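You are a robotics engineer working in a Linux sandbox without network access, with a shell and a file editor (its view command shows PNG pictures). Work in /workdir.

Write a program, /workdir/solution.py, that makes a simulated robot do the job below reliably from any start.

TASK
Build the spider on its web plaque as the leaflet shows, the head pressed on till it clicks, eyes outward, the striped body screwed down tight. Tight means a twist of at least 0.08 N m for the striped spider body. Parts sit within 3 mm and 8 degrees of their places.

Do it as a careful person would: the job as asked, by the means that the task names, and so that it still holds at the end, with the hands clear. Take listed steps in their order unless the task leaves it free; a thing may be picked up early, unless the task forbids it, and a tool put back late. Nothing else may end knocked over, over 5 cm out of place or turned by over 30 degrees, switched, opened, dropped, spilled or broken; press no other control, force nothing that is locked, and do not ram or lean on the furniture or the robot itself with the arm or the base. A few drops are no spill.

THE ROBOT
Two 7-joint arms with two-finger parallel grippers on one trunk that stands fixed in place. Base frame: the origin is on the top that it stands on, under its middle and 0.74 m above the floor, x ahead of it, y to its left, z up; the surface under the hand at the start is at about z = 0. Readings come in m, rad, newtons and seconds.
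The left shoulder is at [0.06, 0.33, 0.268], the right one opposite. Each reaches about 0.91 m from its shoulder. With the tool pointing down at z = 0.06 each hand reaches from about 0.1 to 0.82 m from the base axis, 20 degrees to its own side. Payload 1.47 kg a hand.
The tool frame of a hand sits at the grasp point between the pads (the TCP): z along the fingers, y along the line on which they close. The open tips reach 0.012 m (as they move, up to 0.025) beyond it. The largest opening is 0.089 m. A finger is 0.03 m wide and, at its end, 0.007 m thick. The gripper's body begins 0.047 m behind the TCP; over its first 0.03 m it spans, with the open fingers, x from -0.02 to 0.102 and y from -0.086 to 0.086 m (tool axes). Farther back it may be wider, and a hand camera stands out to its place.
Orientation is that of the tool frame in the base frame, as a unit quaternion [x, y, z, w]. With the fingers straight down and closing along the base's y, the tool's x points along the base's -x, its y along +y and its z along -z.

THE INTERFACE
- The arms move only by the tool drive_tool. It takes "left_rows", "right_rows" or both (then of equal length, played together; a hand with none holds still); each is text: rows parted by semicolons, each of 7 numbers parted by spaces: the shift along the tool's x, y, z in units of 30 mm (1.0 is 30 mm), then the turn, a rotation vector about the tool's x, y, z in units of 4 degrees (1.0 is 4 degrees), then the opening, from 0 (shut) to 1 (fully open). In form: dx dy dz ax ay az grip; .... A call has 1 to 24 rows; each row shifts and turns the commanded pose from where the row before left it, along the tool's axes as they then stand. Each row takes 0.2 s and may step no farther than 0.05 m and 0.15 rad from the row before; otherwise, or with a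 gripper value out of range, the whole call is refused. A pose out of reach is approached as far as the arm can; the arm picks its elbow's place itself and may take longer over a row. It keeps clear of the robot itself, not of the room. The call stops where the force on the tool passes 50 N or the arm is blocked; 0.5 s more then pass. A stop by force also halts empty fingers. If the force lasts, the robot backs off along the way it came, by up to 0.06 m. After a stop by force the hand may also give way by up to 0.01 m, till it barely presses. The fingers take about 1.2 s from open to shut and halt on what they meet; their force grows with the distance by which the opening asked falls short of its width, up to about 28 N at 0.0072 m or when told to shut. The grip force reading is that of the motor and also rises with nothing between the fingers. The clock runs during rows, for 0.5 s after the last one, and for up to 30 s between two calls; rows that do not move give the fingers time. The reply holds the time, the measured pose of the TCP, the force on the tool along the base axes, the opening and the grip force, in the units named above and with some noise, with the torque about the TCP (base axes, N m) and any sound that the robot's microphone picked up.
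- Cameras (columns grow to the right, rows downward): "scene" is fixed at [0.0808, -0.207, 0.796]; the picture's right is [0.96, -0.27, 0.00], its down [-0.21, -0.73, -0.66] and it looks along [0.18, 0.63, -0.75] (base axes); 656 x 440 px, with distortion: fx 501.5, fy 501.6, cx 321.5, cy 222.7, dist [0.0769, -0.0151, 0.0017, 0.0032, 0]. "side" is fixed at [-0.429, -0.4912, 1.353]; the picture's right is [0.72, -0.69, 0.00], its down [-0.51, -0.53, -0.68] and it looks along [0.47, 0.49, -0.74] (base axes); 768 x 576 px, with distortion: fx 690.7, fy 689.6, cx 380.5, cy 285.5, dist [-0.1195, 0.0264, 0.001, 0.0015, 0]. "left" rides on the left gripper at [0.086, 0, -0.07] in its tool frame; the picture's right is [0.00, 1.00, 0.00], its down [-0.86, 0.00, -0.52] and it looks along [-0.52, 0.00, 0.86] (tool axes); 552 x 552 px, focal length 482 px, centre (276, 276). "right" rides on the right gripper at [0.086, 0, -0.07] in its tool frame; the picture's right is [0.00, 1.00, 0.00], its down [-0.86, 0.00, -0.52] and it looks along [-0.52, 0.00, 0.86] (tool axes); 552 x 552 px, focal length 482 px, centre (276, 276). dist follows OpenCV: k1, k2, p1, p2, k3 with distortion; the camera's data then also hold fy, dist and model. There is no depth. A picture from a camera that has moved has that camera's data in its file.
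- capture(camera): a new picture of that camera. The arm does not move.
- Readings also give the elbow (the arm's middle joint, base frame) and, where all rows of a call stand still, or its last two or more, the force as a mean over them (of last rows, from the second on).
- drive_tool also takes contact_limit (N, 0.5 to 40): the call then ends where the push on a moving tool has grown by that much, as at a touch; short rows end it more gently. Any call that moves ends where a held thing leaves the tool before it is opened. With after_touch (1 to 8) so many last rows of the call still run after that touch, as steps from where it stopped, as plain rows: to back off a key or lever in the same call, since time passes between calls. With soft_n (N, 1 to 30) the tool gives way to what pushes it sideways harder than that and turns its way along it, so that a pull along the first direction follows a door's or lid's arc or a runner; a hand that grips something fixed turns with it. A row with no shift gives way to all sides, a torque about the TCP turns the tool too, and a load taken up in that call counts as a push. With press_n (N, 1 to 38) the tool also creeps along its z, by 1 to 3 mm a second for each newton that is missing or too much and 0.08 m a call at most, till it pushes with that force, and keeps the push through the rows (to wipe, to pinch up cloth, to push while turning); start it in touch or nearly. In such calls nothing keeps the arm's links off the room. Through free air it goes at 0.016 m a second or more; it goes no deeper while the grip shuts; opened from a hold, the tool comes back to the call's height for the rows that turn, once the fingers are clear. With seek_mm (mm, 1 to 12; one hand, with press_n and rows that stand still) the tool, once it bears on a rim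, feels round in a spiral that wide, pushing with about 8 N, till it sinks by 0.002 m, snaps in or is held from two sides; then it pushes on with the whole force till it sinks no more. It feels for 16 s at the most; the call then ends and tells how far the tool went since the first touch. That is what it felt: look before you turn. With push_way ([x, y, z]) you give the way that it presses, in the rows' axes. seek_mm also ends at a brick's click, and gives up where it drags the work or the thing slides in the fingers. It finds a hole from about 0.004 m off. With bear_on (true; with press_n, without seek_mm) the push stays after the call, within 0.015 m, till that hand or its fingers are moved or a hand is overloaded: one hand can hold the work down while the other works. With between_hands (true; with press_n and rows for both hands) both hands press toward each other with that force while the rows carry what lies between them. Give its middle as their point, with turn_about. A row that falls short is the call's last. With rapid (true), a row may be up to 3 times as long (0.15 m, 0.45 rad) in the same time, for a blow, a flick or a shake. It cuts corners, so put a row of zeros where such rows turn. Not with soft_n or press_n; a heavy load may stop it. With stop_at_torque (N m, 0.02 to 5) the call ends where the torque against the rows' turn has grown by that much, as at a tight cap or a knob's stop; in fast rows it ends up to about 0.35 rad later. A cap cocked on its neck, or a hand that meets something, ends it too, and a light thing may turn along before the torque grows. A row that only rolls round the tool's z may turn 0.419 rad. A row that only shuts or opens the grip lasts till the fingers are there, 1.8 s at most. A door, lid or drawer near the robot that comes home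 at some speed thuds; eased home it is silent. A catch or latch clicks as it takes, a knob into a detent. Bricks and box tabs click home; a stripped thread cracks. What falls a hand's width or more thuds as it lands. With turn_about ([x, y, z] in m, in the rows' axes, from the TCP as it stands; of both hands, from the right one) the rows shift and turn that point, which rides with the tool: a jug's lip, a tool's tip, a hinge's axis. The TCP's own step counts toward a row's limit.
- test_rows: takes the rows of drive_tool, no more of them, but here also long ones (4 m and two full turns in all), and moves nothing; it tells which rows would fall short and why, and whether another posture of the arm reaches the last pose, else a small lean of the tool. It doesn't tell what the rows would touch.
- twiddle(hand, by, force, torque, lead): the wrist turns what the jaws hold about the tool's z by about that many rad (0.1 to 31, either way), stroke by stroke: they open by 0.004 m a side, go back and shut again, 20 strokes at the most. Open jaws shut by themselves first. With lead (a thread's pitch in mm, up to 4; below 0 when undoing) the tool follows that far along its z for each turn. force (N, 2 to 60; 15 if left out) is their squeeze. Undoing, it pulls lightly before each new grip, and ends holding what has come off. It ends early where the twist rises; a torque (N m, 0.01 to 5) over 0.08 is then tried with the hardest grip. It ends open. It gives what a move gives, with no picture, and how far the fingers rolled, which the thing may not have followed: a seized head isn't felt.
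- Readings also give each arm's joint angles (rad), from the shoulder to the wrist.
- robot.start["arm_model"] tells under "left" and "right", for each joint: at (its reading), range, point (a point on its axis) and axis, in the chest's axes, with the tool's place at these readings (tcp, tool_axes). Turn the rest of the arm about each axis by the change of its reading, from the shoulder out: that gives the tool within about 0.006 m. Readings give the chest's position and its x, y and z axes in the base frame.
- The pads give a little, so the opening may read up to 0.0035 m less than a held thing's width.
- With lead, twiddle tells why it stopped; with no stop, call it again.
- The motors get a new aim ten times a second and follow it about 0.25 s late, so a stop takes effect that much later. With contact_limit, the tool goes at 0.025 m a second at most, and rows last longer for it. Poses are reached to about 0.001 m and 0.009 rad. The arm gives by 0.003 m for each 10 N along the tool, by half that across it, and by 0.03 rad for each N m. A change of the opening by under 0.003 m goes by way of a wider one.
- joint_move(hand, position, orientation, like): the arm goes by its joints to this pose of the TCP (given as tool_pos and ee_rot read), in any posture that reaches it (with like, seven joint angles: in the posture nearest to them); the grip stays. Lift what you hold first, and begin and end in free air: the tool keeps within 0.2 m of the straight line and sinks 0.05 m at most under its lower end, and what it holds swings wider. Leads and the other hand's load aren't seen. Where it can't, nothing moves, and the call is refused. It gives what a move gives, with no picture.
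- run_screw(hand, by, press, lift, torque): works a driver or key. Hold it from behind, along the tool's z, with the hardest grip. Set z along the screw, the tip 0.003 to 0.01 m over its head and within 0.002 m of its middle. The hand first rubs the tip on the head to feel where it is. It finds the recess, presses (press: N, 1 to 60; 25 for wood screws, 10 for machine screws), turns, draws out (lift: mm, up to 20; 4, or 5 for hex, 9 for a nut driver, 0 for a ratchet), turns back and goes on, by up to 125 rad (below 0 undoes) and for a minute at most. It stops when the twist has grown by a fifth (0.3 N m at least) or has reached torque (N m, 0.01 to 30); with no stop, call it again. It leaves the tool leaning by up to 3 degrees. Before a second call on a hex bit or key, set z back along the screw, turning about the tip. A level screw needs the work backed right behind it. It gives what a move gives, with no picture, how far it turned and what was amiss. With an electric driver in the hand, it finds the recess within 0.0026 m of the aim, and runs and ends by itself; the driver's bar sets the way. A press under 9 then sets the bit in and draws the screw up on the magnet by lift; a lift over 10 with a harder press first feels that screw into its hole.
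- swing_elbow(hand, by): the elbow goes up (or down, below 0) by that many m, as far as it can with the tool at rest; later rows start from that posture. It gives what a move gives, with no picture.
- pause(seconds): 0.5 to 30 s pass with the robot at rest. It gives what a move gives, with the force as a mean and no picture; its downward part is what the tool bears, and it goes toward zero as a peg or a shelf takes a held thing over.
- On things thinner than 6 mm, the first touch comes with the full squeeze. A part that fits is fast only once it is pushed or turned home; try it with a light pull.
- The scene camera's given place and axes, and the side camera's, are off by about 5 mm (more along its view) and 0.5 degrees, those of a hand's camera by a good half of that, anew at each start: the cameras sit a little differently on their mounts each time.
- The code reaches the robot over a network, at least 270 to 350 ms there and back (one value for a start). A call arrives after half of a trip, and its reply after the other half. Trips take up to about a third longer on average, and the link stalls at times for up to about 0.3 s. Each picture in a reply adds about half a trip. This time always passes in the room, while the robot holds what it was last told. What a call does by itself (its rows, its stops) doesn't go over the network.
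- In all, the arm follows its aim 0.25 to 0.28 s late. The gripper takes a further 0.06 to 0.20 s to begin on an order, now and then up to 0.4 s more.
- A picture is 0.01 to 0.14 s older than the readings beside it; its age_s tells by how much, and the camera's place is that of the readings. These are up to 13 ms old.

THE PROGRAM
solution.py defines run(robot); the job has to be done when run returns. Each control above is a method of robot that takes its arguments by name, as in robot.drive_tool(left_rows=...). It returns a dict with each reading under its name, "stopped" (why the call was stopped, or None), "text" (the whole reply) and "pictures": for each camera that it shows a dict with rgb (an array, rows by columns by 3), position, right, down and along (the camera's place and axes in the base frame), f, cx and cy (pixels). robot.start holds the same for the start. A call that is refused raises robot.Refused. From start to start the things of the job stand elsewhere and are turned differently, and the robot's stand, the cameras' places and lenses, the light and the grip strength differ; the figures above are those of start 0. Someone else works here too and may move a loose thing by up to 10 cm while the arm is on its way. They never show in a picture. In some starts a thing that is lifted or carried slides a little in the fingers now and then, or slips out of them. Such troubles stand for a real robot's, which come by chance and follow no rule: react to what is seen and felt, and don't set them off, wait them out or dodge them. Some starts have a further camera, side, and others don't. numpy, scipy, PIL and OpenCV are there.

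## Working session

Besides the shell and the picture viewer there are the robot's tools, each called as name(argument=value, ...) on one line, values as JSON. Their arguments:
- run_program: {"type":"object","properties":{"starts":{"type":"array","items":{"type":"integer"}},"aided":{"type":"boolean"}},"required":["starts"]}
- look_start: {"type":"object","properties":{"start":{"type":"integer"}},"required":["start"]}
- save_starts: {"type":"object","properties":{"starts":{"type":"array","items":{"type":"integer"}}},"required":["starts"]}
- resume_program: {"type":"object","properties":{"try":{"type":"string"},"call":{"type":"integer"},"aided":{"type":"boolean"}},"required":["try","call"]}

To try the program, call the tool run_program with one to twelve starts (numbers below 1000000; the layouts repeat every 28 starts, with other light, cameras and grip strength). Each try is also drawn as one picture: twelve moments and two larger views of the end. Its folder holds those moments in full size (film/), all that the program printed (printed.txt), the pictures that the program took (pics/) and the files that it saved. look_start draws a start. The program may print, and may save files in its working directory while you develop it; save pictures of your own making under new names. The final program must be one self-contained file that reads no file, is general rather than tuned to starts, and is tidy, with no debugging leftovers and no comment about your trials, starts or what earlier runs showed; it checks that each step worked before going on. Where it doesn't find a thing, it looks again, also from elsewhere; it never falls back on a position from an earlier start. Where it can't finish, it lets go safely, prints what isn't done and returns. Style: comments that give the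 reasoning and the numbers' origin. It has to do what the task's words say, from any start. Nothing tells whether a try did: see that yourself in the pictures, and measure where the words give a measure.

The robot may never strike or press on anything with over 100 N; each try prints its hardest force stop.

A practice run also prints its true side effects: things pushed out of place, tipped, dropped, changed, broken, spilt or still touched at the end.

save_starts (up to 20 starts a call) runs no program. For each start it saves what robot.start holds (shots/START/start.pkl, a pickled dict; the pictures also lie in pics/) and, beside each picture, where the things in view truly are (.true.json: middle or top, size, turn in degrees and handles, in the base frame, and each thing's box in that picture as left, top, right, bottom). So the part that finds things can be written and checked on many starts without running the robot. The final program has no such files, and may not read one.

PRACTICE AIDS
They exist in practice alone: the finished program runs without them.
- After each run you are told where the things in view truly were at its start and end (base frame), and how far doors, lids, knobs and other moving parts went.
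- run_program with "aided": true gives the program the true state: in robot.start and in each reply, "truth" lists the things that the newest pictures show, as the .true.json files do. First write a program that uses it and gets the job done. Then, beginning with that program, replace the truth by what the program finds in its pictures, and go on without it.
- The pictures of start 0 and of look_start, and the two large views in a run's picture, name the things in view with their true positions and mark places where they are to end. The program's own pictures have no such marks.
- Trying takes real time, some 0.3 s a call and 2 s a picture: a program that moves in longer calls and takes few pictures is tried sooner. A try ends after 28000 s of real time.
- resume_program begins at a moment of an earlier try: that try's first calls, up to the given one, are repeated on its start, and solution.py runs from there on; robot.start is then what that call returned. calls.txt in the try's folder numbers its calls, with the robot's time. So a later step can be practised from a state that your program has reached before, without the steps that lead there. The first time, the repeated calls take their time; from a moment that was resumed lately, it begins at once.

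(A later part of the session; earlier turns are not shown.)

```bash
cd /workdir && wc -l src/*.py && cat src/60_grasp.py
```

```text
    91 src/00_head.py
    22 src/01_log.py
   216 src/10_kin.py
   316 src/20_arm.py
   222 src/30_fit.py
   135 src/35_parts.py
   313 src/40_find.py
   303 src/50_sight.py
    97 src/60_grasp.py
   575 src/70_build.py
  2290 total


# ---------------------------------------------------------------------------------------------------------------
# Ways to hold the parts
# ---------------------------------------------------------------------------------------------------------------

# The opening to come down with, and the one to let go with between a part's neighbours.
OPEN = {"short": 30 * MM, "long": 30 * MM, "head": 44 * MM, "body": 72 * MM}
RELEASE = {"short": 19 * MM, "long": 19 * MM, "head": 36 * MM, "body": 64 * MM}
# The TCP stands so far above a part's pivot that the fingertips reach about 6 mm past it.
RISE = {"short": 18.5 * MM, "long": 18.5 * MM, "head": 17.5 * MM, "body": 16.5 * MM}
# What a detour by way of a free spot on the table costs, in the units of a posture's strain.
DETOUR = 7.0


class Grasp:
    """The tool's pose in a part's frame as the fingers come down (`at`) and once they have shut (`held`)."""

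    def __init__(self, cost, width, at, held=None, direct=False):
        self.cost, self.width, self.at, self.held = cost, width, at, at if held is None else held
        self.direct = direct              # whether the part can be put in its place when held so


def leg_grasps(kind):
    """By the knee's flat sides; failing that, by the hip.  A lying leg goes by the knee's round sides or by the shin."""
    knee, hip, out = shift(*SHAPES[kind].pivot), shift(z=HIP_Z), []
    # The pads are best 7 mm toward the foot, where the neighbouring legs are farther off.  A knee that lies on the
    # table can only be taken with their corners.
    pitches = range(-180, 180, 15)
    holds = [(1.0 * (off < 0), KNEE_WIDTH, knee, pitch, off, 0) for pitch in pitches for off in (7, -7)]
    holds += [(2.0, BAR_WIDTH, hip, pitch, -5, 0) for pitch in (0, -15, -30, -45)]
    holds += [(4.0, KNEE_WIDTH, knee, pitch, off, 3.5) for pitch in pitches for off in (11, -11) if abs(pitch) > 30]
    for (cost, width, centre, pitch, off, back), flip in product(holds, (0, 1)):  # unflipped, the camera sees the peg
        held = spin(y=pitch * DEG) @ shift(off * MM, 0, RISE[kind] + back * MM) @ spin(z=flip * np.pi) @ DOWN
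        # The pads square the light leg up as they shut; from 27 degrees they may hold it askew instead.
        for roll, extra in ((0, 0), (-14, 1.2), (14, 1.2), (-27, 3), (27, 3)):
            out.append(Grasp(cost + 1.5 * flip + extra, width, centre @ spin(x=roll * DEG) @ held, centre @ held,
                             centre is knee and abs(pitch) <= 30 and abs(roll) < 20))
    for side, roll, skew, flip in product((-1, 1), (35, 45, 55), (0, -14, 14), (0, 1)):
        # Square to the line that halves the knee's bend, and with the tips just short of the bars.
        tips = spin(y=(6.5 + skew) * DEG) @ shift(0, -side * 3 * MM) @ spin(x=side * roll * DEG)
        at = knee @ tips @ shift(0, -side * 7 * MM, 22.5 * MM) @ spin(z=(side / 2 + flip) * np.pi) @ DOWN
        out.append(Grasp(6.0 + abs(skew) / 7, 2 * KNEE_RADIUS, at))
    along = SHAPES[kind].spheres[-2, :3] - SHAPES[kind].pivot                     # from the knee to the foot
    shin = knee @ shift(*0.75 * along) @ spin(y=np.arctan2(-along[2], along[0]))
    for side, flip in product((-1, 1), (0, 1)):               # good only for laying it down another way round
        out.append(Grasp(18.0, BAR_WIDTH, shin @ spin(x=side * np.pi / 2) @ shift(z=24.7 * MM) @ spin(z=flip * np.pi) @ DOWN))
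    return out


def ball_grasps(kind):
    """Across the widest ring of the head or the body."""
    middle, out = shift(*SHAPES[kind].pivot), []
    for yaw, pitch, roll, off in product(range(0, 360, 30), range(-180, 180, 15), (0, -20, 20), (0, -7, 7)):
        held = middle @ spin(y=pitch * DEG) @ spin(x=roll * DEG) @ shift(off * MM, 0, RISE[kind]) @ DOWN
        at, cost = spin(z=yaw * DEG) @ held, abs(roll) / 15 + abs(off) / 7
        if kind == "body":                # it is the same all round
            out.append(Grasp(cost, WIDTH[kind], at, held, direct=roll == off == 0 and abs(pitch) <= 30))
        else:                             # by the cheeks, 2 mm off the hub; best with the camera before the eyes
            cost += {180: 0, 0: 2.5}.get(yaw, 1 if yaw % 180 in (30, 150) else 3)
            direct = yaw % 180 == 0 and roll == 0 and abs(pitch) <= 15
            out.append(Grasp(cost, WIDTH[kind], shift(2 * MM) @ at, direct=direct))
    return out


GRASPS = {kind: leg_grasps(kind) if kind in SOCKETS else ball_grasps(kind) for kind in SHAPES}


def slant(tool):
    """Angle between the fingers and straight down."""
    return np.pi - lean(tool)


def raised(T, axis, left=0.0):
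    """T's rotation, turned by the shortest way till this axis (in the base frame) is only `left` off straight up."""
    angle = max(np.arccos(np.clip(axis[2], -1, 1)) - left, 0)
    return pose(turn=unit(np.cross(axis, (0, 0, 1)) + 1e-9 * T[:3, 1]) * angle) @ pose(turn=turn_of(T))


def on_table(kind, T):
    """T shifted till the part touches the table, with its pivot over the origin."""
    return shift(*-apply(T, SHAPES[kind].pivot)[:2], -apply(T, SHAPES[kind].corners)[:, 2].min()) @ T


def restings(kind, held, tool=DOWN):
    """Poses in which the hand can put a part on the table: as upright as it allows, then less and less so."""
    hand, now = hand_spheres(OPEN[kind]), tool @ held
    for left in np.arange(0, lean(now) + 15 * DEG, 15 * DEG):
        T = on_table(kind, raised(now, now[:3, 2], left))
        there = T @ inverse(held)
        if slant(there) < 69 * DEG and (apply(there, hand[:, :3])[:, 2] - hand[:, 3]).min() > 0:
            yield T


def toppling(T):
    """The cost of letting a part go in this pose.  From a lean of 35 degrees the head still rights itself."""
    return 12 * max(lean(T) - 20 * DEG, 0)
```

```bash
cd /workdir && cat src/70_build.py
```

```text
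# ---------------------------------------------------------------------------------------------------------------
# The job
# ---------------------------------------------------------------------------------------------------------------

# A part is measured in the hand this high over its seat: lower down, the grey hub behind it would blur its outline.
HOVER = 0.05
# How far above its seat each part begins to enter, and the push that takes it home (the head clicks at about 14 N).
ENTRY = {"short": HUB_Z - WEB_Z, "long": HUB_Z - WEB_Z, "head": HUB_Z - WEB_Z, "body": STUD_Z - BOSS_Z}
PUSH = {"short": 6, "long": 6, "head": 20, "body": 5}
# The body drops over its stud till this much is left for the thread.  It is tightened to well over the 0.08 N m asked.
THREAD, TWIST = 4.5 * MM, 0.24
# The last turning goes in steps of this angle, under a push that keeps the plaque from turning on the table.
NUDGE, HOLD_DOWN = 0.027, 18
# The job has some 25 steps when all goes well.
MAX_STEPS = 70


def over(T):
    return [shift(z=HOVER) @ T]


def back_and_up(T):
    return [T @ shift(z=-HOVER), shift(z=HOVER) @ T]


class Builder:
    """The left arm builds the spider; the kit lies before it, mostly out of the right arm's reach."""

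    def __init__(self, robot):
        self.room = Room()
        self.arm, self.idle = Arm(robot, "left", self.room), Arm(robot, "right", self.room)
        self.arm.other, self.idle.other = self.idle, self.arm
        self.sight = Sight(robot, self.arm, self.room)
        self.kind, self.held = None, None         # what is in the hand, and its pose in the tool frame
        self.refusals = 0                         # how often it would not go into its place when held as it is
        self.detours = 0                          # how often the present part has been put down and taken anew
        self.lost = None                          # where a part was when it went missing
        self.turned = 0.0                         # how far the body has been turned
        self.clicked = self.legs_checked = self.tight = False

    # Holding

    def hold(self, kind, held):
        self.kind, self.held = kind, held
        self.arm.load = NOTHING if kind is None else SHAPES[kind].spheres_at(held)
        self.arm.least_gap = -np.inf if kind is None else 0.5 * self.arm.gap

    def let_go(self, gap):
        self.hold(None, None)
        self.arm.grip(gap)

    def measure_hold(self, view):
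        """See how the part sits in the fingers: it may have turned as they shut, or slid since."""
        T, share = fit_held(self.kind, view, self.held)
        log("hold", self.kind, change_between(view.tool @ self.held, T, SHAPES[self.kind].pivot) * np.r_[[1000] * 3, [1 / DEG] * 3], share, self.arm.gap, view=view, kind=self.kind, T=T)
        if share < 0.3:
            self.refusals += 1
            raise Setback("it does not sit in the fingers as it should")
        self.hold(self.kind, inverse(view.tool) @ T)

    def rise(self):
        """Up from among the things on the table, or back along the fingers if there is no room above."""
        arm = self.arm
        spheres = np.vstack([hand_spheres(arm.gap), arm.load])
        short = TRAVEL_FLOOR + 0.012 - (apply(arm.tool, spheres[:, :3])[:, 2] - spheres[:, 3]).min()
        if short > 0.005:
            ways = [shift(z=short) @ arm.tool, arm.tool @ shift(z=-short)]
            free = [T for T in ways if arm.clear_to(T, margin=0, things=NOTHING, floor=-1) is not None]
            arm.move((free or ways[1:])[0], step=0.015)

    # Taking a part

    def at_seat(self, kind):
        """How clearances are reckoned on the plaque.  The spheres stand 2 mm proud of the legs' flat sides."""
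        return dict(gap=RELEASE[kind], margin=-3 * MM, things=self.sight.things(), load=NOTHING, floor=WEB_Z + 4 * MM)

    def seat_poses(self, number, held):
        """Tool poses that put a part that is held so into this seat; the body goes on any way round."""
        kind, seat = SEATS[number]
        return [(0, self.sight.plaque @ seat @ spin(z=a * DEG) @ inverse(held)) for a in range(0, 360, 30 if kind == "body" else 360)]

    def seat_strains(self, number, held):
        """The arm's strain at this seat with its wrist bent forward and backward; infinite where it cannot get there."""
        arm, how, strains = self.arm, self.at_seat(SEATS[number][0]), [np.inf, np.inf]
        for k, only in enumerate(([0, np.inf], [np.inf, 0])):
            poses = [(np.array(only), T) for _, T in self.seat_poses(number, held)]
            for q, T in islice(arm.ways_in(poses, over, **how), 2):
                low = arm.clear_to(T, q, **how)
                if low is not None:       # a way that only just clears the column is gone if the part shifts a little
                    slack = arm.slack(low, how["gap"], 0, things=NOTHING, load=NOTHING, floor=-1)[0]
                    strains[k] = min(strains[k], strain(q)[0] + 400 * max(0.01 - slack, 0))
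        return np.array(strains)

    def choose(self, kind):
        """A loose part of this kind whose pose is sure.  One that has fallen on the plaque comes first."""
        sight = self.sight
        for distance in (0.42, 0.3, 0.24, None):
            tried = []
            while True:
                parts = [p for p in sight.loose if p.kind == kind and p not in tried]
                if not parts or len(tried) == 6:
                    break
                part = max(parts, key=lambda p: min(p.share, 0.6) - 0.05 * len(p.failed)
                           + 0.2 * (sight.on_plaque(p.centre) and p.share > LIKELY[kind])
                           - 0.05 * np.linalg.norm(p.centre - self.arm.tool[:3, 3]))
                likely = part.share > LIKELY[kind]
                if sight.examine(part):
                    return part
                tried.append(part)
                if likely and part not in sight.loose:
                    sight.search(part.centre, 0.36, radius=0.2)
            if distance:
                sight.tumbled.add(kind)
                sight.search(sight.plaque[:3, 3], distance)
        raise Trouble(f"no {NAMES[kind]} is to be found")

    def grasp_poses(self, part, number, how):
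        """The tool poses at which a part might be taken, each with its cost and its grasp."""
        arm, kind, shape = self.arm, part.kind, SHAPES[part.kind]
        hand, things = hand_spheres(how["gap"]), how["things"]
        column = arm.chain.spheres(arm.q, hand)
        column = np.c_[column[0][0], column[1]][column[2] == 0]
        seat_costs, out = {}, []
        for grasp in GRASPS[kind]:
            T = part.T @ grasp.at
            centres = apply(T, hand[:, :3])[None]
            if (slant(T) > 66 * DEG or self.room.distance(centres, hand[:, 3], how["floor"]) < how["margin"]
                    or nearest(centres, hand[:, 3], column[:, :3], column[:, 3]) < SELF_MARGIN
                    or nearest(centres, hand[:, 3], things[:, :3], things[:, 3]) < how["margin"]):
                continue
            # If it cannot go straight to its seat, the part is stood up on a free spot and taken anew.
            rest = next(restings(kind, inverse(grasp.held)), DOWN)
            after = np.full(2, DETOUR * (1 + self.detours) + toppling(rest))
            if grasp.direct and kind == SEATS[number][0]:
                key = grasp.held.round(6).tobytes()
                if key not in seat_costs:
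                    seat_costs[key] = self.seat_strains(number, inverse(grasp.held))
                after = np.minimum(after, seat_costs[key] + 5 * slant(grasp.held))
            shunned = sum(6 * (gap_between(T, other)[1] < 25 * DEG) for other in part.failed)
            crowded = 8 * self.sight.clutter(T, how["gap"]) if slant(T) > 32 * DEG else 0
            out.append((grasp.cost + 4 * slant(T) + after + shunned + crowded, T, grasp))
        return out

    def fetch(self, part, number):
        """Take a part and lift it."""
        arm, sight, kind, shape = self.arm, self.sight, part.kind, SHAPES[part.kind]
        things = sight.things(but=part)
        for opening, margin in ((OPEN[kind], 2.5 * MM), (RELEASE[kind] + 3 * MM, -2 * MM)):
            floor = (WEB_Z if sight.on_plaque(part.centre) else 0) + 2.5 * MM - margin
            how = dict(gap=opening, margin=margin, things=things, floor=floor)
            poses = self.grasp_poses(part, number, how)
            if abs(arm.opening * FULL_GAP - opening) > MM:
                arm.grip(opening)
            T = arm.enter([p[:2] for p in poses], back_and_up, **how)
            if T is not None:
                break
        else:
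            part.failed.append(np.eye(4))
            raise Setback("there is no way to it")
        cost, _, grasp = next(p for p in poses if p[1] is T)
        view = sight.look()
        seen, share = best_fit(kind, [view], [part.T], STANDING[kind] if lean(part.T) < 0.3 else [.002] * 3 + [.05] * 3, sight.mounted())
        seen = grounded(kind, view, seen)
        log("fetch", kind, six(part.T), "cost", cost, "slant", slant(T) / DEG, "grasp", six(grasp.held), "q", arm.q, "change", six(inverse(part.T) @ seen), share, view=view, kind=kind, T=seen)
        if share < 0.35:
            part.failed.append(T)
            raise Setback("it is not where it was")
        part.T, T = seen, seen @ grasp.at
        part.failed.append(T)
        if arm.move(T, step=0.01, contact_limit=5):
            arm.settle(T, within=1.2 * MM if grasp.cost < 6 else 0.5 * MM)
        if gap_between(arm.tool, T)[0] > 3.5 * MM:
            log("short", six(inverse(T) @ arm.tool))
            arm.move(arm.tool @ shift(z=-HOVER))
            raise Setback("the fingers do not get to it")
        arm.grip(0)
        log("shut", arm.gap, six(inverse(T) @ arm.tool), arm.force)
        if not -3.5 * MM < arm.gap - grasp.width < 7 * MM + (grasp.width == 2 * KNEE_RADIUS) * 4 * MM:
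            arm.grip(opening)
            arm.move(arm.tool @ shift(z=-HOVER))
            raise Setback("the fingers missed it")
        sight.loose.remove(part)
        self.room.things = sight.things()
        self.hold(kind, shift(*(inverse(arm.tool) @ T)[:3, 3] * [1, 0, 1]) @ inverse(grasp.held))      # the pads centre it
        self.refusals = 0 if grasp.direct and kind == SEATS[number][0] and arm.gap < grasp.width + 2.5 * MM else 2
        arm.move(shift(z=HOVER) @ arm.tool, step=0.015)

    # Standing it up on the table

    def free_spots(self):
        """The best few bare places on the table, well clear of the robot's foot, the wall and the leaflet."""
        sight, things = self.sight, self.sight.things()
        room = np.minimum(ndimage.distance_transform_edt(ndimage.binary_closing(sight.bare)) * 0.005, 0.06)[::3, ::3].ravel()
        cells = TABLE[::3, ::3].reshape(-1, 3)
        room = np.minimum(room, np.linalg.norm(cells[:, None, :2] - things[:, :2], axis=2).min(1) - 0.01)
        room = np.minimum(room, np.linalg.norm(cells - sight.plaque[:3, 3], axis=1) - WEB_RADIUS)
        reach = np.linalg.norm((cells - SHOULDER["left"])[:, :2], axis=1)
        cramped = np.maximum.reduce([0.27 - reach, reach - 0.55, 0.085 - self.room.free(cells), 0.2 - np.linalg.norm(cells, axis=1),
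                                     0.13 - (self.room.wall - cells[:, 1]), 0.1 - cells[:, 0], 0 * reach])
        cost = 150 * (0.06 - room) + 100 * cramped + 4 * np.linalg.norm(cells - sight.plaque[:3, 3], axis=1)
        spots = []
        for i in np.argsort(cost):
            if room[i] > 0.025 and len(spots) < 6 and all(np.linalg.norm(cells[i] - c) > 0.05 for _, c in spots):
                spots.append((cost[i], cells[i]))
        return spots

    def standing_poses(self, spots, turns=range(0, 360, 30)):
        """Tool poses that stand the held part on these spots, or turn it as far toward upright as the hand can.

        A leg that would fall over sideways is laid down instead.  What cannot be stood up is left with its top
        pointing away from the arm: the hand can then take it from there and stand it up.
        """
        kind, now, out = self.kind, self.arm.tool @ self.held, []
        rests = [(toppling(T), T) for T in restings(kind, self.held, self.arm.tool)]
        if kind in SOCKETS:
            rests = [(cost, T) for cost, T in rests if abs(T[2, 1]) < 0.15]
            if lean(now) > 0.15:
                rests.append((15, on_table(kind, raised(now, now[:3, 1] * np.sign(now[2, 1])))))
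        for (extra, T), (cost, spot), a in product(rests, spots, turns):
            there = shift(*spot) @ spin(z=a * DEG) @ T
            tool = there @ inverse(self.held)
            inward = 1 - there[:3, 2] @ unit((spot - SHOULDER["left"]) * [1, 1, 0])
            crowded = 8 * self.sight.clutter(tool, OPEN[kind])
            out.append((cost + extra + 3 * lean(T) + 5 * inward * (lean(T) > 35 * DEG) + crowded, tool))
        return out

    def set_down(self):
        """Stand the held part on a free spot, from where it can be taken as it should."""
        arm, sight, kind = self.arm, self.sight, self.kind
        how = dict(gap=OPEN[kind], margin=-MM, things=sight.things(), load=NOTHING)
        spots = self.free_spots()
        for _ in range(3):
            T = arm.enter(self.standing_poses(spots), lambda T: back_and_up(T)[::-1], **how)
            if T is None:
                raise Setback("there is no room to put it down")
            spot = apply(T @ self.held, SHAPES[kind].pivot) * [1, 1, 0]
            self.refusals = 2
            try:
                self.measure_hold(sight.look())
            except Slipped:
                raise
            except Setback:
                pass                      # put down as it is, it can be looked at from all sides
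            poses = sorted(self.standing_poses([(0, spot)], (0,)), key=lambda p: p[0])
            T = next((T for _, T in poses if arm.clear_to(T, **how) is not None), None)
            if T is not None:
                break
        else:
            raise Setback("there is no room to put it down")
        arm.move(shift(z=0.012) @ T, step=0.015, contact_limit=5)
        arm.move(shift(z=-4 * MM) @ T, step=2 * MM, contact_limit=2)
        log("set down", kind, six(T @ self.held), six(inverse(T) @ arm.tool), arm.force)
        sight.loose.append(Part(kind, arm.tool @ self.held, 0.6))
        sight.tumbled |= {kind} if lean(arm.tool @ self.held) > 0.2 else set()
        self.detours += 1
        self.let_go(OPEN[kind])
        arm.move(arm.tool @ shift(z=-HOVER), step=0.015)

    # Putting it in its place

    def line_up(self, number):
        """Bring the held part just over its seat, going by where the camera sees both.  Gives the tool's pose at home."""
        arm, sight, kind, shape = self.arm, self.sight, self.kind, SHAPES[self.kind]
        for _ in range(4):
            T = arm.enter(self.seat_poses(number, self.held), over, **self.at_seat(kind))
            if T is None:
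                break
            seat = inverse(sight.plaque) @ T @ self.held
            view = sight.look()
            self.measure_hold(view)
            if not sight.track_plaque(view, [(shape, view.tool @ self.held)]):
                sight.locate_plaque((shape, self.held))
                continue
            T = sight.plaque @ seat @ inverse(self.held)
            if slant(T) > 40 * DEG:
                break
            if arm.clear_to(T, **self.at_seat(kind)) is None:
                continue
            if not arm.move(shift(z=ENTRY[kind] + 5 * MM) @ T, step=0.012, contact_limit=3):
                raise Setback("something is in the way")
            view = sight.look()
            if not sight.track_plaque(view, [(shape, view.tool @ self.held)]):
                self.rise()
                continue
            T = sight.plaque @ seat @ inverse(self.held)
            arm.settle(shift(z=ENTRY[kind] + 3 * MM) @ T)
            return T
        self.refusals = 2
        raise Setback("it cannot be brought to its place when held so")

    def put_on(self, number):
        """Push the held part home; for the body, down to where its thread begins."""
        arm, sight, kind = self.arm, self.sight, self.kind
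        home = self.line_up(number)
        self.refusals += 1
        down = dict(push_way=(home[:3, :3].T @ (0, 0, -1)).tolist())
        within = {"body": THREAD + 2.5 * MM, "head": 8 * MM}.get(kind, 4.5 * MM)     # the head first rests on its catch

        def height():
            return arm.tool[2, 3] - home[2, 3]

        log("lined up", kind, six(inverse(home) @ arm.tool))
        for _ in range(3):                # pressing lightly, the hand comes down by about 1.2 mm a row
            arm.drive(arm.still(15), press_n=3, **down)
            if arm.force[2] > 1.5 or height() < within:
                break
        log("lowered", height() * 1000, arm.force)
        if height() > within:
            arm.drive(arm.still(3), press_n=4, seek_mm=3, **down)
            log("sought", height() * 1000, arm.force)
        clicked = False
        if height() < ENTRY[kind] - 3 * MM:
            for push in (PUSH[kind], 30) if kind == "head" else (PUSH[kind],):
                clicked = clicked or "heard: snap" in arm.drive(arm.still(6), press_n=push, **down)["text"]
                log("pushed", height() * 1000, arm.force, clicked)
        if height() > within or kind == "head" and not clicked and height() > 0.5 * MM:
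            raise Setback("it does not go home")
        sight.seated.append(number)
        self.detours = 0
        self.let_go(RELEASE[kind])
        arm.move(shift(z=HOVER) @ arm.tool, step=0.01)
        if kind == "head":
            self.clicked = clicked
            self.straighten()
        elif kind != "body":
            self.check(sight.look(), [number])

    def seat_error(self, view, number):
        """How far the part is off this seat, along and about its own axes, and the share of its outline that fits."""
        sight, (kind, seat) = self.sight, SEATS[number]
        if view is None or not sight.track_plaque(view):
            view = sight.locate_plaque()
        others = [m for i, m in zip(sight.seated, sight.mounted()) if i != number]
        guesses = [sight.plaque @ seat @ spin(z=a * DEG) for a in ((0, -9, 9) if kind == "head" else (0,))]
        T, share = best_fit(kind, [view], guesses, [.0015] * 3 + [.03, .03, .1], others)
        off = change_between(sight.plaque @ seat, T, SHAPES[kind].pivot)
        log("check", number, off * np.r_[[1000] * 3, [1 / DEG] * 3], share, view=view, kind=kind, T=T)
        return off, share

    def check(self, view, numbers):
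        """See that these parts sit in their places.  Any that do not, and that can come off, count as loose again."""
        sight = self.sight
        for number in numbers:
            kind, seat = SEATS[number]
            for attempt in range(3):
                place = sight.plaque @ seat @ shift(*SHAPES[kind].pivot)
                own = sight.look_at(place[:3, 3], 0.2, (heading(place) + 0.3 + 1.9 * attempt,)) if attempt else view
                off, share = self.seat_error(own, number)
                # A little inside the 3 mm and 8 degrees that are allowed.
                if share > 0.4 and np.linalg.norm(off[:3]) < 2.6 * MM and np.linalg.norm(off[3:]) < 7 * DEG:
                    break
            else:
                if BODY in sight.seated:
                    raise Trouble(f"the {NAMES[kind]} does not sit in its place")
                if kind != "head" or not self.clicked:
                    sight.seated.remove(number)
                    self.lost = place[:3, 3]

    def straighten(self):
        """See that the head's eyes look outward.  It has play on its peg, so it can be turned where it sits."""
        arm, sight = self.arm, self.sight
        for _ in range(3):
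            seat = sight.plaque @ HEAD_SEAT
            view = sight.look_at(apply(seat, SHAPES["head"].pivot), 0.18, (heading(seat) + np.pi,))
            off, share = self.seat_error(view, 0)
            if share < 0.4 or abs(off[5]) < 4 * DEG or not self.clicked:
                break
            crooked = sight.plaque @ HEAD_SEAT @ spin(z=off[5])
            poses = [(4 * slant(T), T) for T in (crooked @ grasp.at for grasp in GRASPS["head"] if grasp.direct)]
            T = arm.enter(poses, over, **self.at_seat("head"))
            if T is None:
                break
            if arm.move(T, step=0.01, contact_limit=4):
                arm.settle(T)
                arm.grip(0)
                arm.move(crooked @ spin(z=-off[5]) @ inverse(crooked) @ arm.aim)
                log("straightened", off[5] / DEG, arm.gap, arm.force, arm.read("ft_torque"))
                arm.grip(RELEASE["head"])
            arm.move(shift(z=HOVER) @ arm.tool, step=0.01)
        self.check(view, [0])

    # Screwing the body down

    def screwed(self, T, angle):
        """The pose T turned about the stud, clockwise as seen from above."""
        stud = shift(*apply(self.sight.plaque, BODY_SEAT[:3, 3]))
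        return stud @ spin(z=-angle) @ inverse(stud) @ T

    def turning_room(self, way, how, q=None):
        """How far the hand can turn this way about the stud, from the posture q or from here."""
        q = self.arm.q if q is None else q
        T, angle = shift(*self.arm.bias) @ self.arm.chain.tool(q), 0.0
        while angle < 4.7:
            q = self.arm.clear_to(self.screwed(T, way * (angle + 0.3)), q, **how)
            if q is None or abs(q[6]) > JOINT_HIGH[6] - 0.15 or joint_room(q)[0] < 0.1:
                break
            angle += 0.3
        return angle

    def screw_row(self, angle):
        """The row that turns the hand about the stud by this angle, and the way down in its axes."""
        T = self.arm.aim
        D = inverse(T) @ self.screwed(T, angle)
        return np.r_[D[:3, 3] / ROW_SHIFT, turn_of(D) / ROW_TURN, self.arm.opening], (-T[2, :3]).tolist()

    def turn(self, angle, step, **how):
        """Turn the hand about the stud.  True if it ran to its end."""
        count = int(np.ceil(abs(angle) / step - 1e-6))
        for first in range(0, count, 24):
            rows = min(count - first, 24)
            row, down = self.screw_row(angle / count)
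            if how:
                self.arm.drive([row] * rows, push_way=down, **how)
            else:
                self.arm.drive([row] * rows, self.screwed(self.arm.aim, angle * rows / count))
            if self.arm.halted:
                return False
        return True

    def twist(self):
        """The torque about the stud with which the body resists."""
        lever = self.arm.tool[:3, 3] - self.sight.plaque[:3, 3]
        return self.arm.read("ft_torque")[2] + np.cross(lever * [1, 1, 0], self.arm.force)[2]

    def tighten(self, room):
        """Turn on in small steps till the wrist's sensor reads the full twist twice.  True if it does.

        A stop by torque does not do for the end, as the hand then turns back a little.
        """
        arm, readings = self.arm, [0.0]
        for _ in range(int(min(room, 0.9) / NUDGE)):
            row, down = self.screw_row(NUDGE * (readings[-1] < TWIST))
            arm.drive([row] + arm.still(2), press_n=HOLD_DOWN, push_way=down)
            readings.append(self.twist())
            log("tighten", readings[-1], arm.read("ft_torque"), arm.force, arm.q[6])
            if readings[-2] >= TWIST and readings[-1] > 0.7 * TWIST:
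                return True
        return False

    def around_body(self, yaw, pitch):
        """The tool's pose with the fingers round the body, when that is halfway down its thread."""
        middle = self.sight.plaque @ BODY_SEAT @ shift(z=THREAD / 2 + SHAPES["body"].pivot[2])
        return middle @ spin(z=yaw) @ spin(y=pitch) @ shift(z=RISE["body"]) @ DOWN

    def screwing_ways(self, how):
        """Postures over the body from which it can be turned in long strokes, the best first, each with its pitch.

        Near the column, the elbow cannot bend enough for an upright hand; it then has to lean.
        """
        arm, ways = self.arm, []
        for pitch in np.array([0, 12, -12, 24, -24]) * DEG:
            poses = [(0, self.around_body(a * DEG, pitch)) for a in range(0, 360, 30)]
            for q, T in islice(arm.ways_in(poses, over, **how), 3):
                low = arm.clear_to(T, q, **how)
                room = 0 if low is None else sum(self.turning_room(way, how, low) for way in (-1, 1))
                ways += [(min(room, 3) - 2 * abs(pitch) - 0.2 * strain(q)[0], q, pitch)] * (room > 0.8)
            if max([way[0] for way in ways], default=0) > 2.6:
                break
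        return [way[1:] for way in sorted(ways, key=lambda way: -way[0])]

    def strokes(self, pitch, how):
        """Turn the body stroke by stroke, pressing so that the plaque stays put, till the twist rises."""
        arm, sight = self.arm, self.sight

        def around_body():
            return self.around_body(heading(inverse(sight.plaque) @ arm.tool) + np.pi, pitch)

        if not arm.move(around_body(), step=0.01, contact_limit=5):
            raise Setback("the fingers do not get round the body")
        while not self.tight:
            if self.turned > 45:          # the thread has three turns, which is 19 rad
                raise Trouble("the body does not get tight")
            arm.move(around_body())
            self.turn(-self.turning_room(-1, how), 0.14)
            if not sight.track_plaque(sight.look()):
                raise Setback("the plaque is not where it was")
            arm.settle(around_body())
            stroke = self.turning_room(1, how)
            if stroke < 0.5:
                raise Setback("there is no room to turn the hand")
            arm.grip(0)
            if abs(arm.gap - WIDTH["body"]) > 5 * MM:
                raise Trouble("the body is not on its stud")
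            self.turned += stroke
            # Slow rows, as a stop takes effect a quarter of a second late.
            if not self.turn(stroke, 0.1, press_n=0.6 * HOLD_DOWN, stop_at_torque=0.55 * TWIST):
                self.tight = self.tighten(self.turning_room(1, how))
            log("stroke", stroke, pitch, self.twist(), arm.force, arm.tool[:3, 3], arm.q)
            arm.grip(RELEASE["body"])

    def screw(self):
        """Screw the body down tight."""
        arm, sight = self.arm, self.sight
        how = dict(self.at_seat("body"), things=NOTHING, margin=5 * MM)
        arm.grip(OPEN["body"])
        pitch = next((pitch for q, pitch in self.screwing_ways(how) if arm.travel(q)), None)
        if pitch is None:
            raise Setback("there is no way to the body")
        if not sight.track_plaque(sight.look()):
            sight.locate_plaque()
            raise Setback("the plaque is not where it was")
        try:
            self.strokes(pitch, how)
        finally:
            arm.grip(OPEN["body"])
            arm.move(shift(z=HOVER) @ arm.tool, step=0.01)

    # The order of things

    def step(self):
        """Do what comes next."""
        sight = self.sight
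        number = next((i for i in range(len(SEATS)) if i not in sight.seated), None)
        if self.lost is not None:
            near, self.lost = self.lost, None
            self.arm.grip(OPEN["short"])
            sight.search(near, 0.3, radius=0.35)
        elif number is None:
            self.screw()
        elif self.kind is None:
            if number == BODY and not self.legs_checked:      # the body will lock the legs in
                self.check(sight.locate_plaque(), list(sight.seated))
                self.legs_checked = len(sight.seated) == BODY
            else:
                self.fetch(self.choose(SEATS[number][0]), number)
        elif self.refusals < 2 and self.kind == SEATS[number][0]:
            self.put_on(number)
        else:
            self.set_down()

    def build(self):
        self.idle.go([(0, shift(0.3, -0.33, 0.36) @ DOWN)])
        self.arm.grip(OPEN["short"])
        self.sight.survey()
        for _ in range(MAX_STEPS):
            try:
                self.rise()
                self.step()
            except Slipped:
                log("SLIPPED", self.kind, self.arm.tool[:3, 3])
                self.lost = self.arm.tool[:3, 3]
                self.sight.tumbled.add(self.kind)
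                self.hold(None, None)
            except Setback as why:
                log("SETBACK", why)
            if self.tight:
                self.check(self.sight.locate_plaque(), list(self.sight.seated))
                return
        raise Trouble("too much went wrong")

    def withdraw(self):
        """Put down whatever is in the hand, and take the hand clear."""
        try:
            if self.kind is not None:
                self.rise()
                self.set_down()
        except Setback:
            self.arm.move(shift(z=-self.arm.tool[2, 3]) @ self.arm.tool, step=5 * MM, contact_limit=2)
            self.let_go(self.arm.gap + 0.012)
        if self.arm.opening == 0:
            self.let_go(self.arm.gap + 0.01)
        self.rise()


def run(robot):
    builder = Builder(robot)
    try:
        builder.build()
        print("The spider is built and its body is tight.")
    except (Trouble, robot.Refused) as why:
        missing = [NAMES[kind] for i, (kind, _) in enumerate(SEATS) if i not in builder.sight.seated]
        print(f"Not done: {why}.  Not in place: {', '.join(missing) or 'nothing'}.  The body is {'' if builder.tight else 'not '}tight.")
    builder.withdraw()
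```

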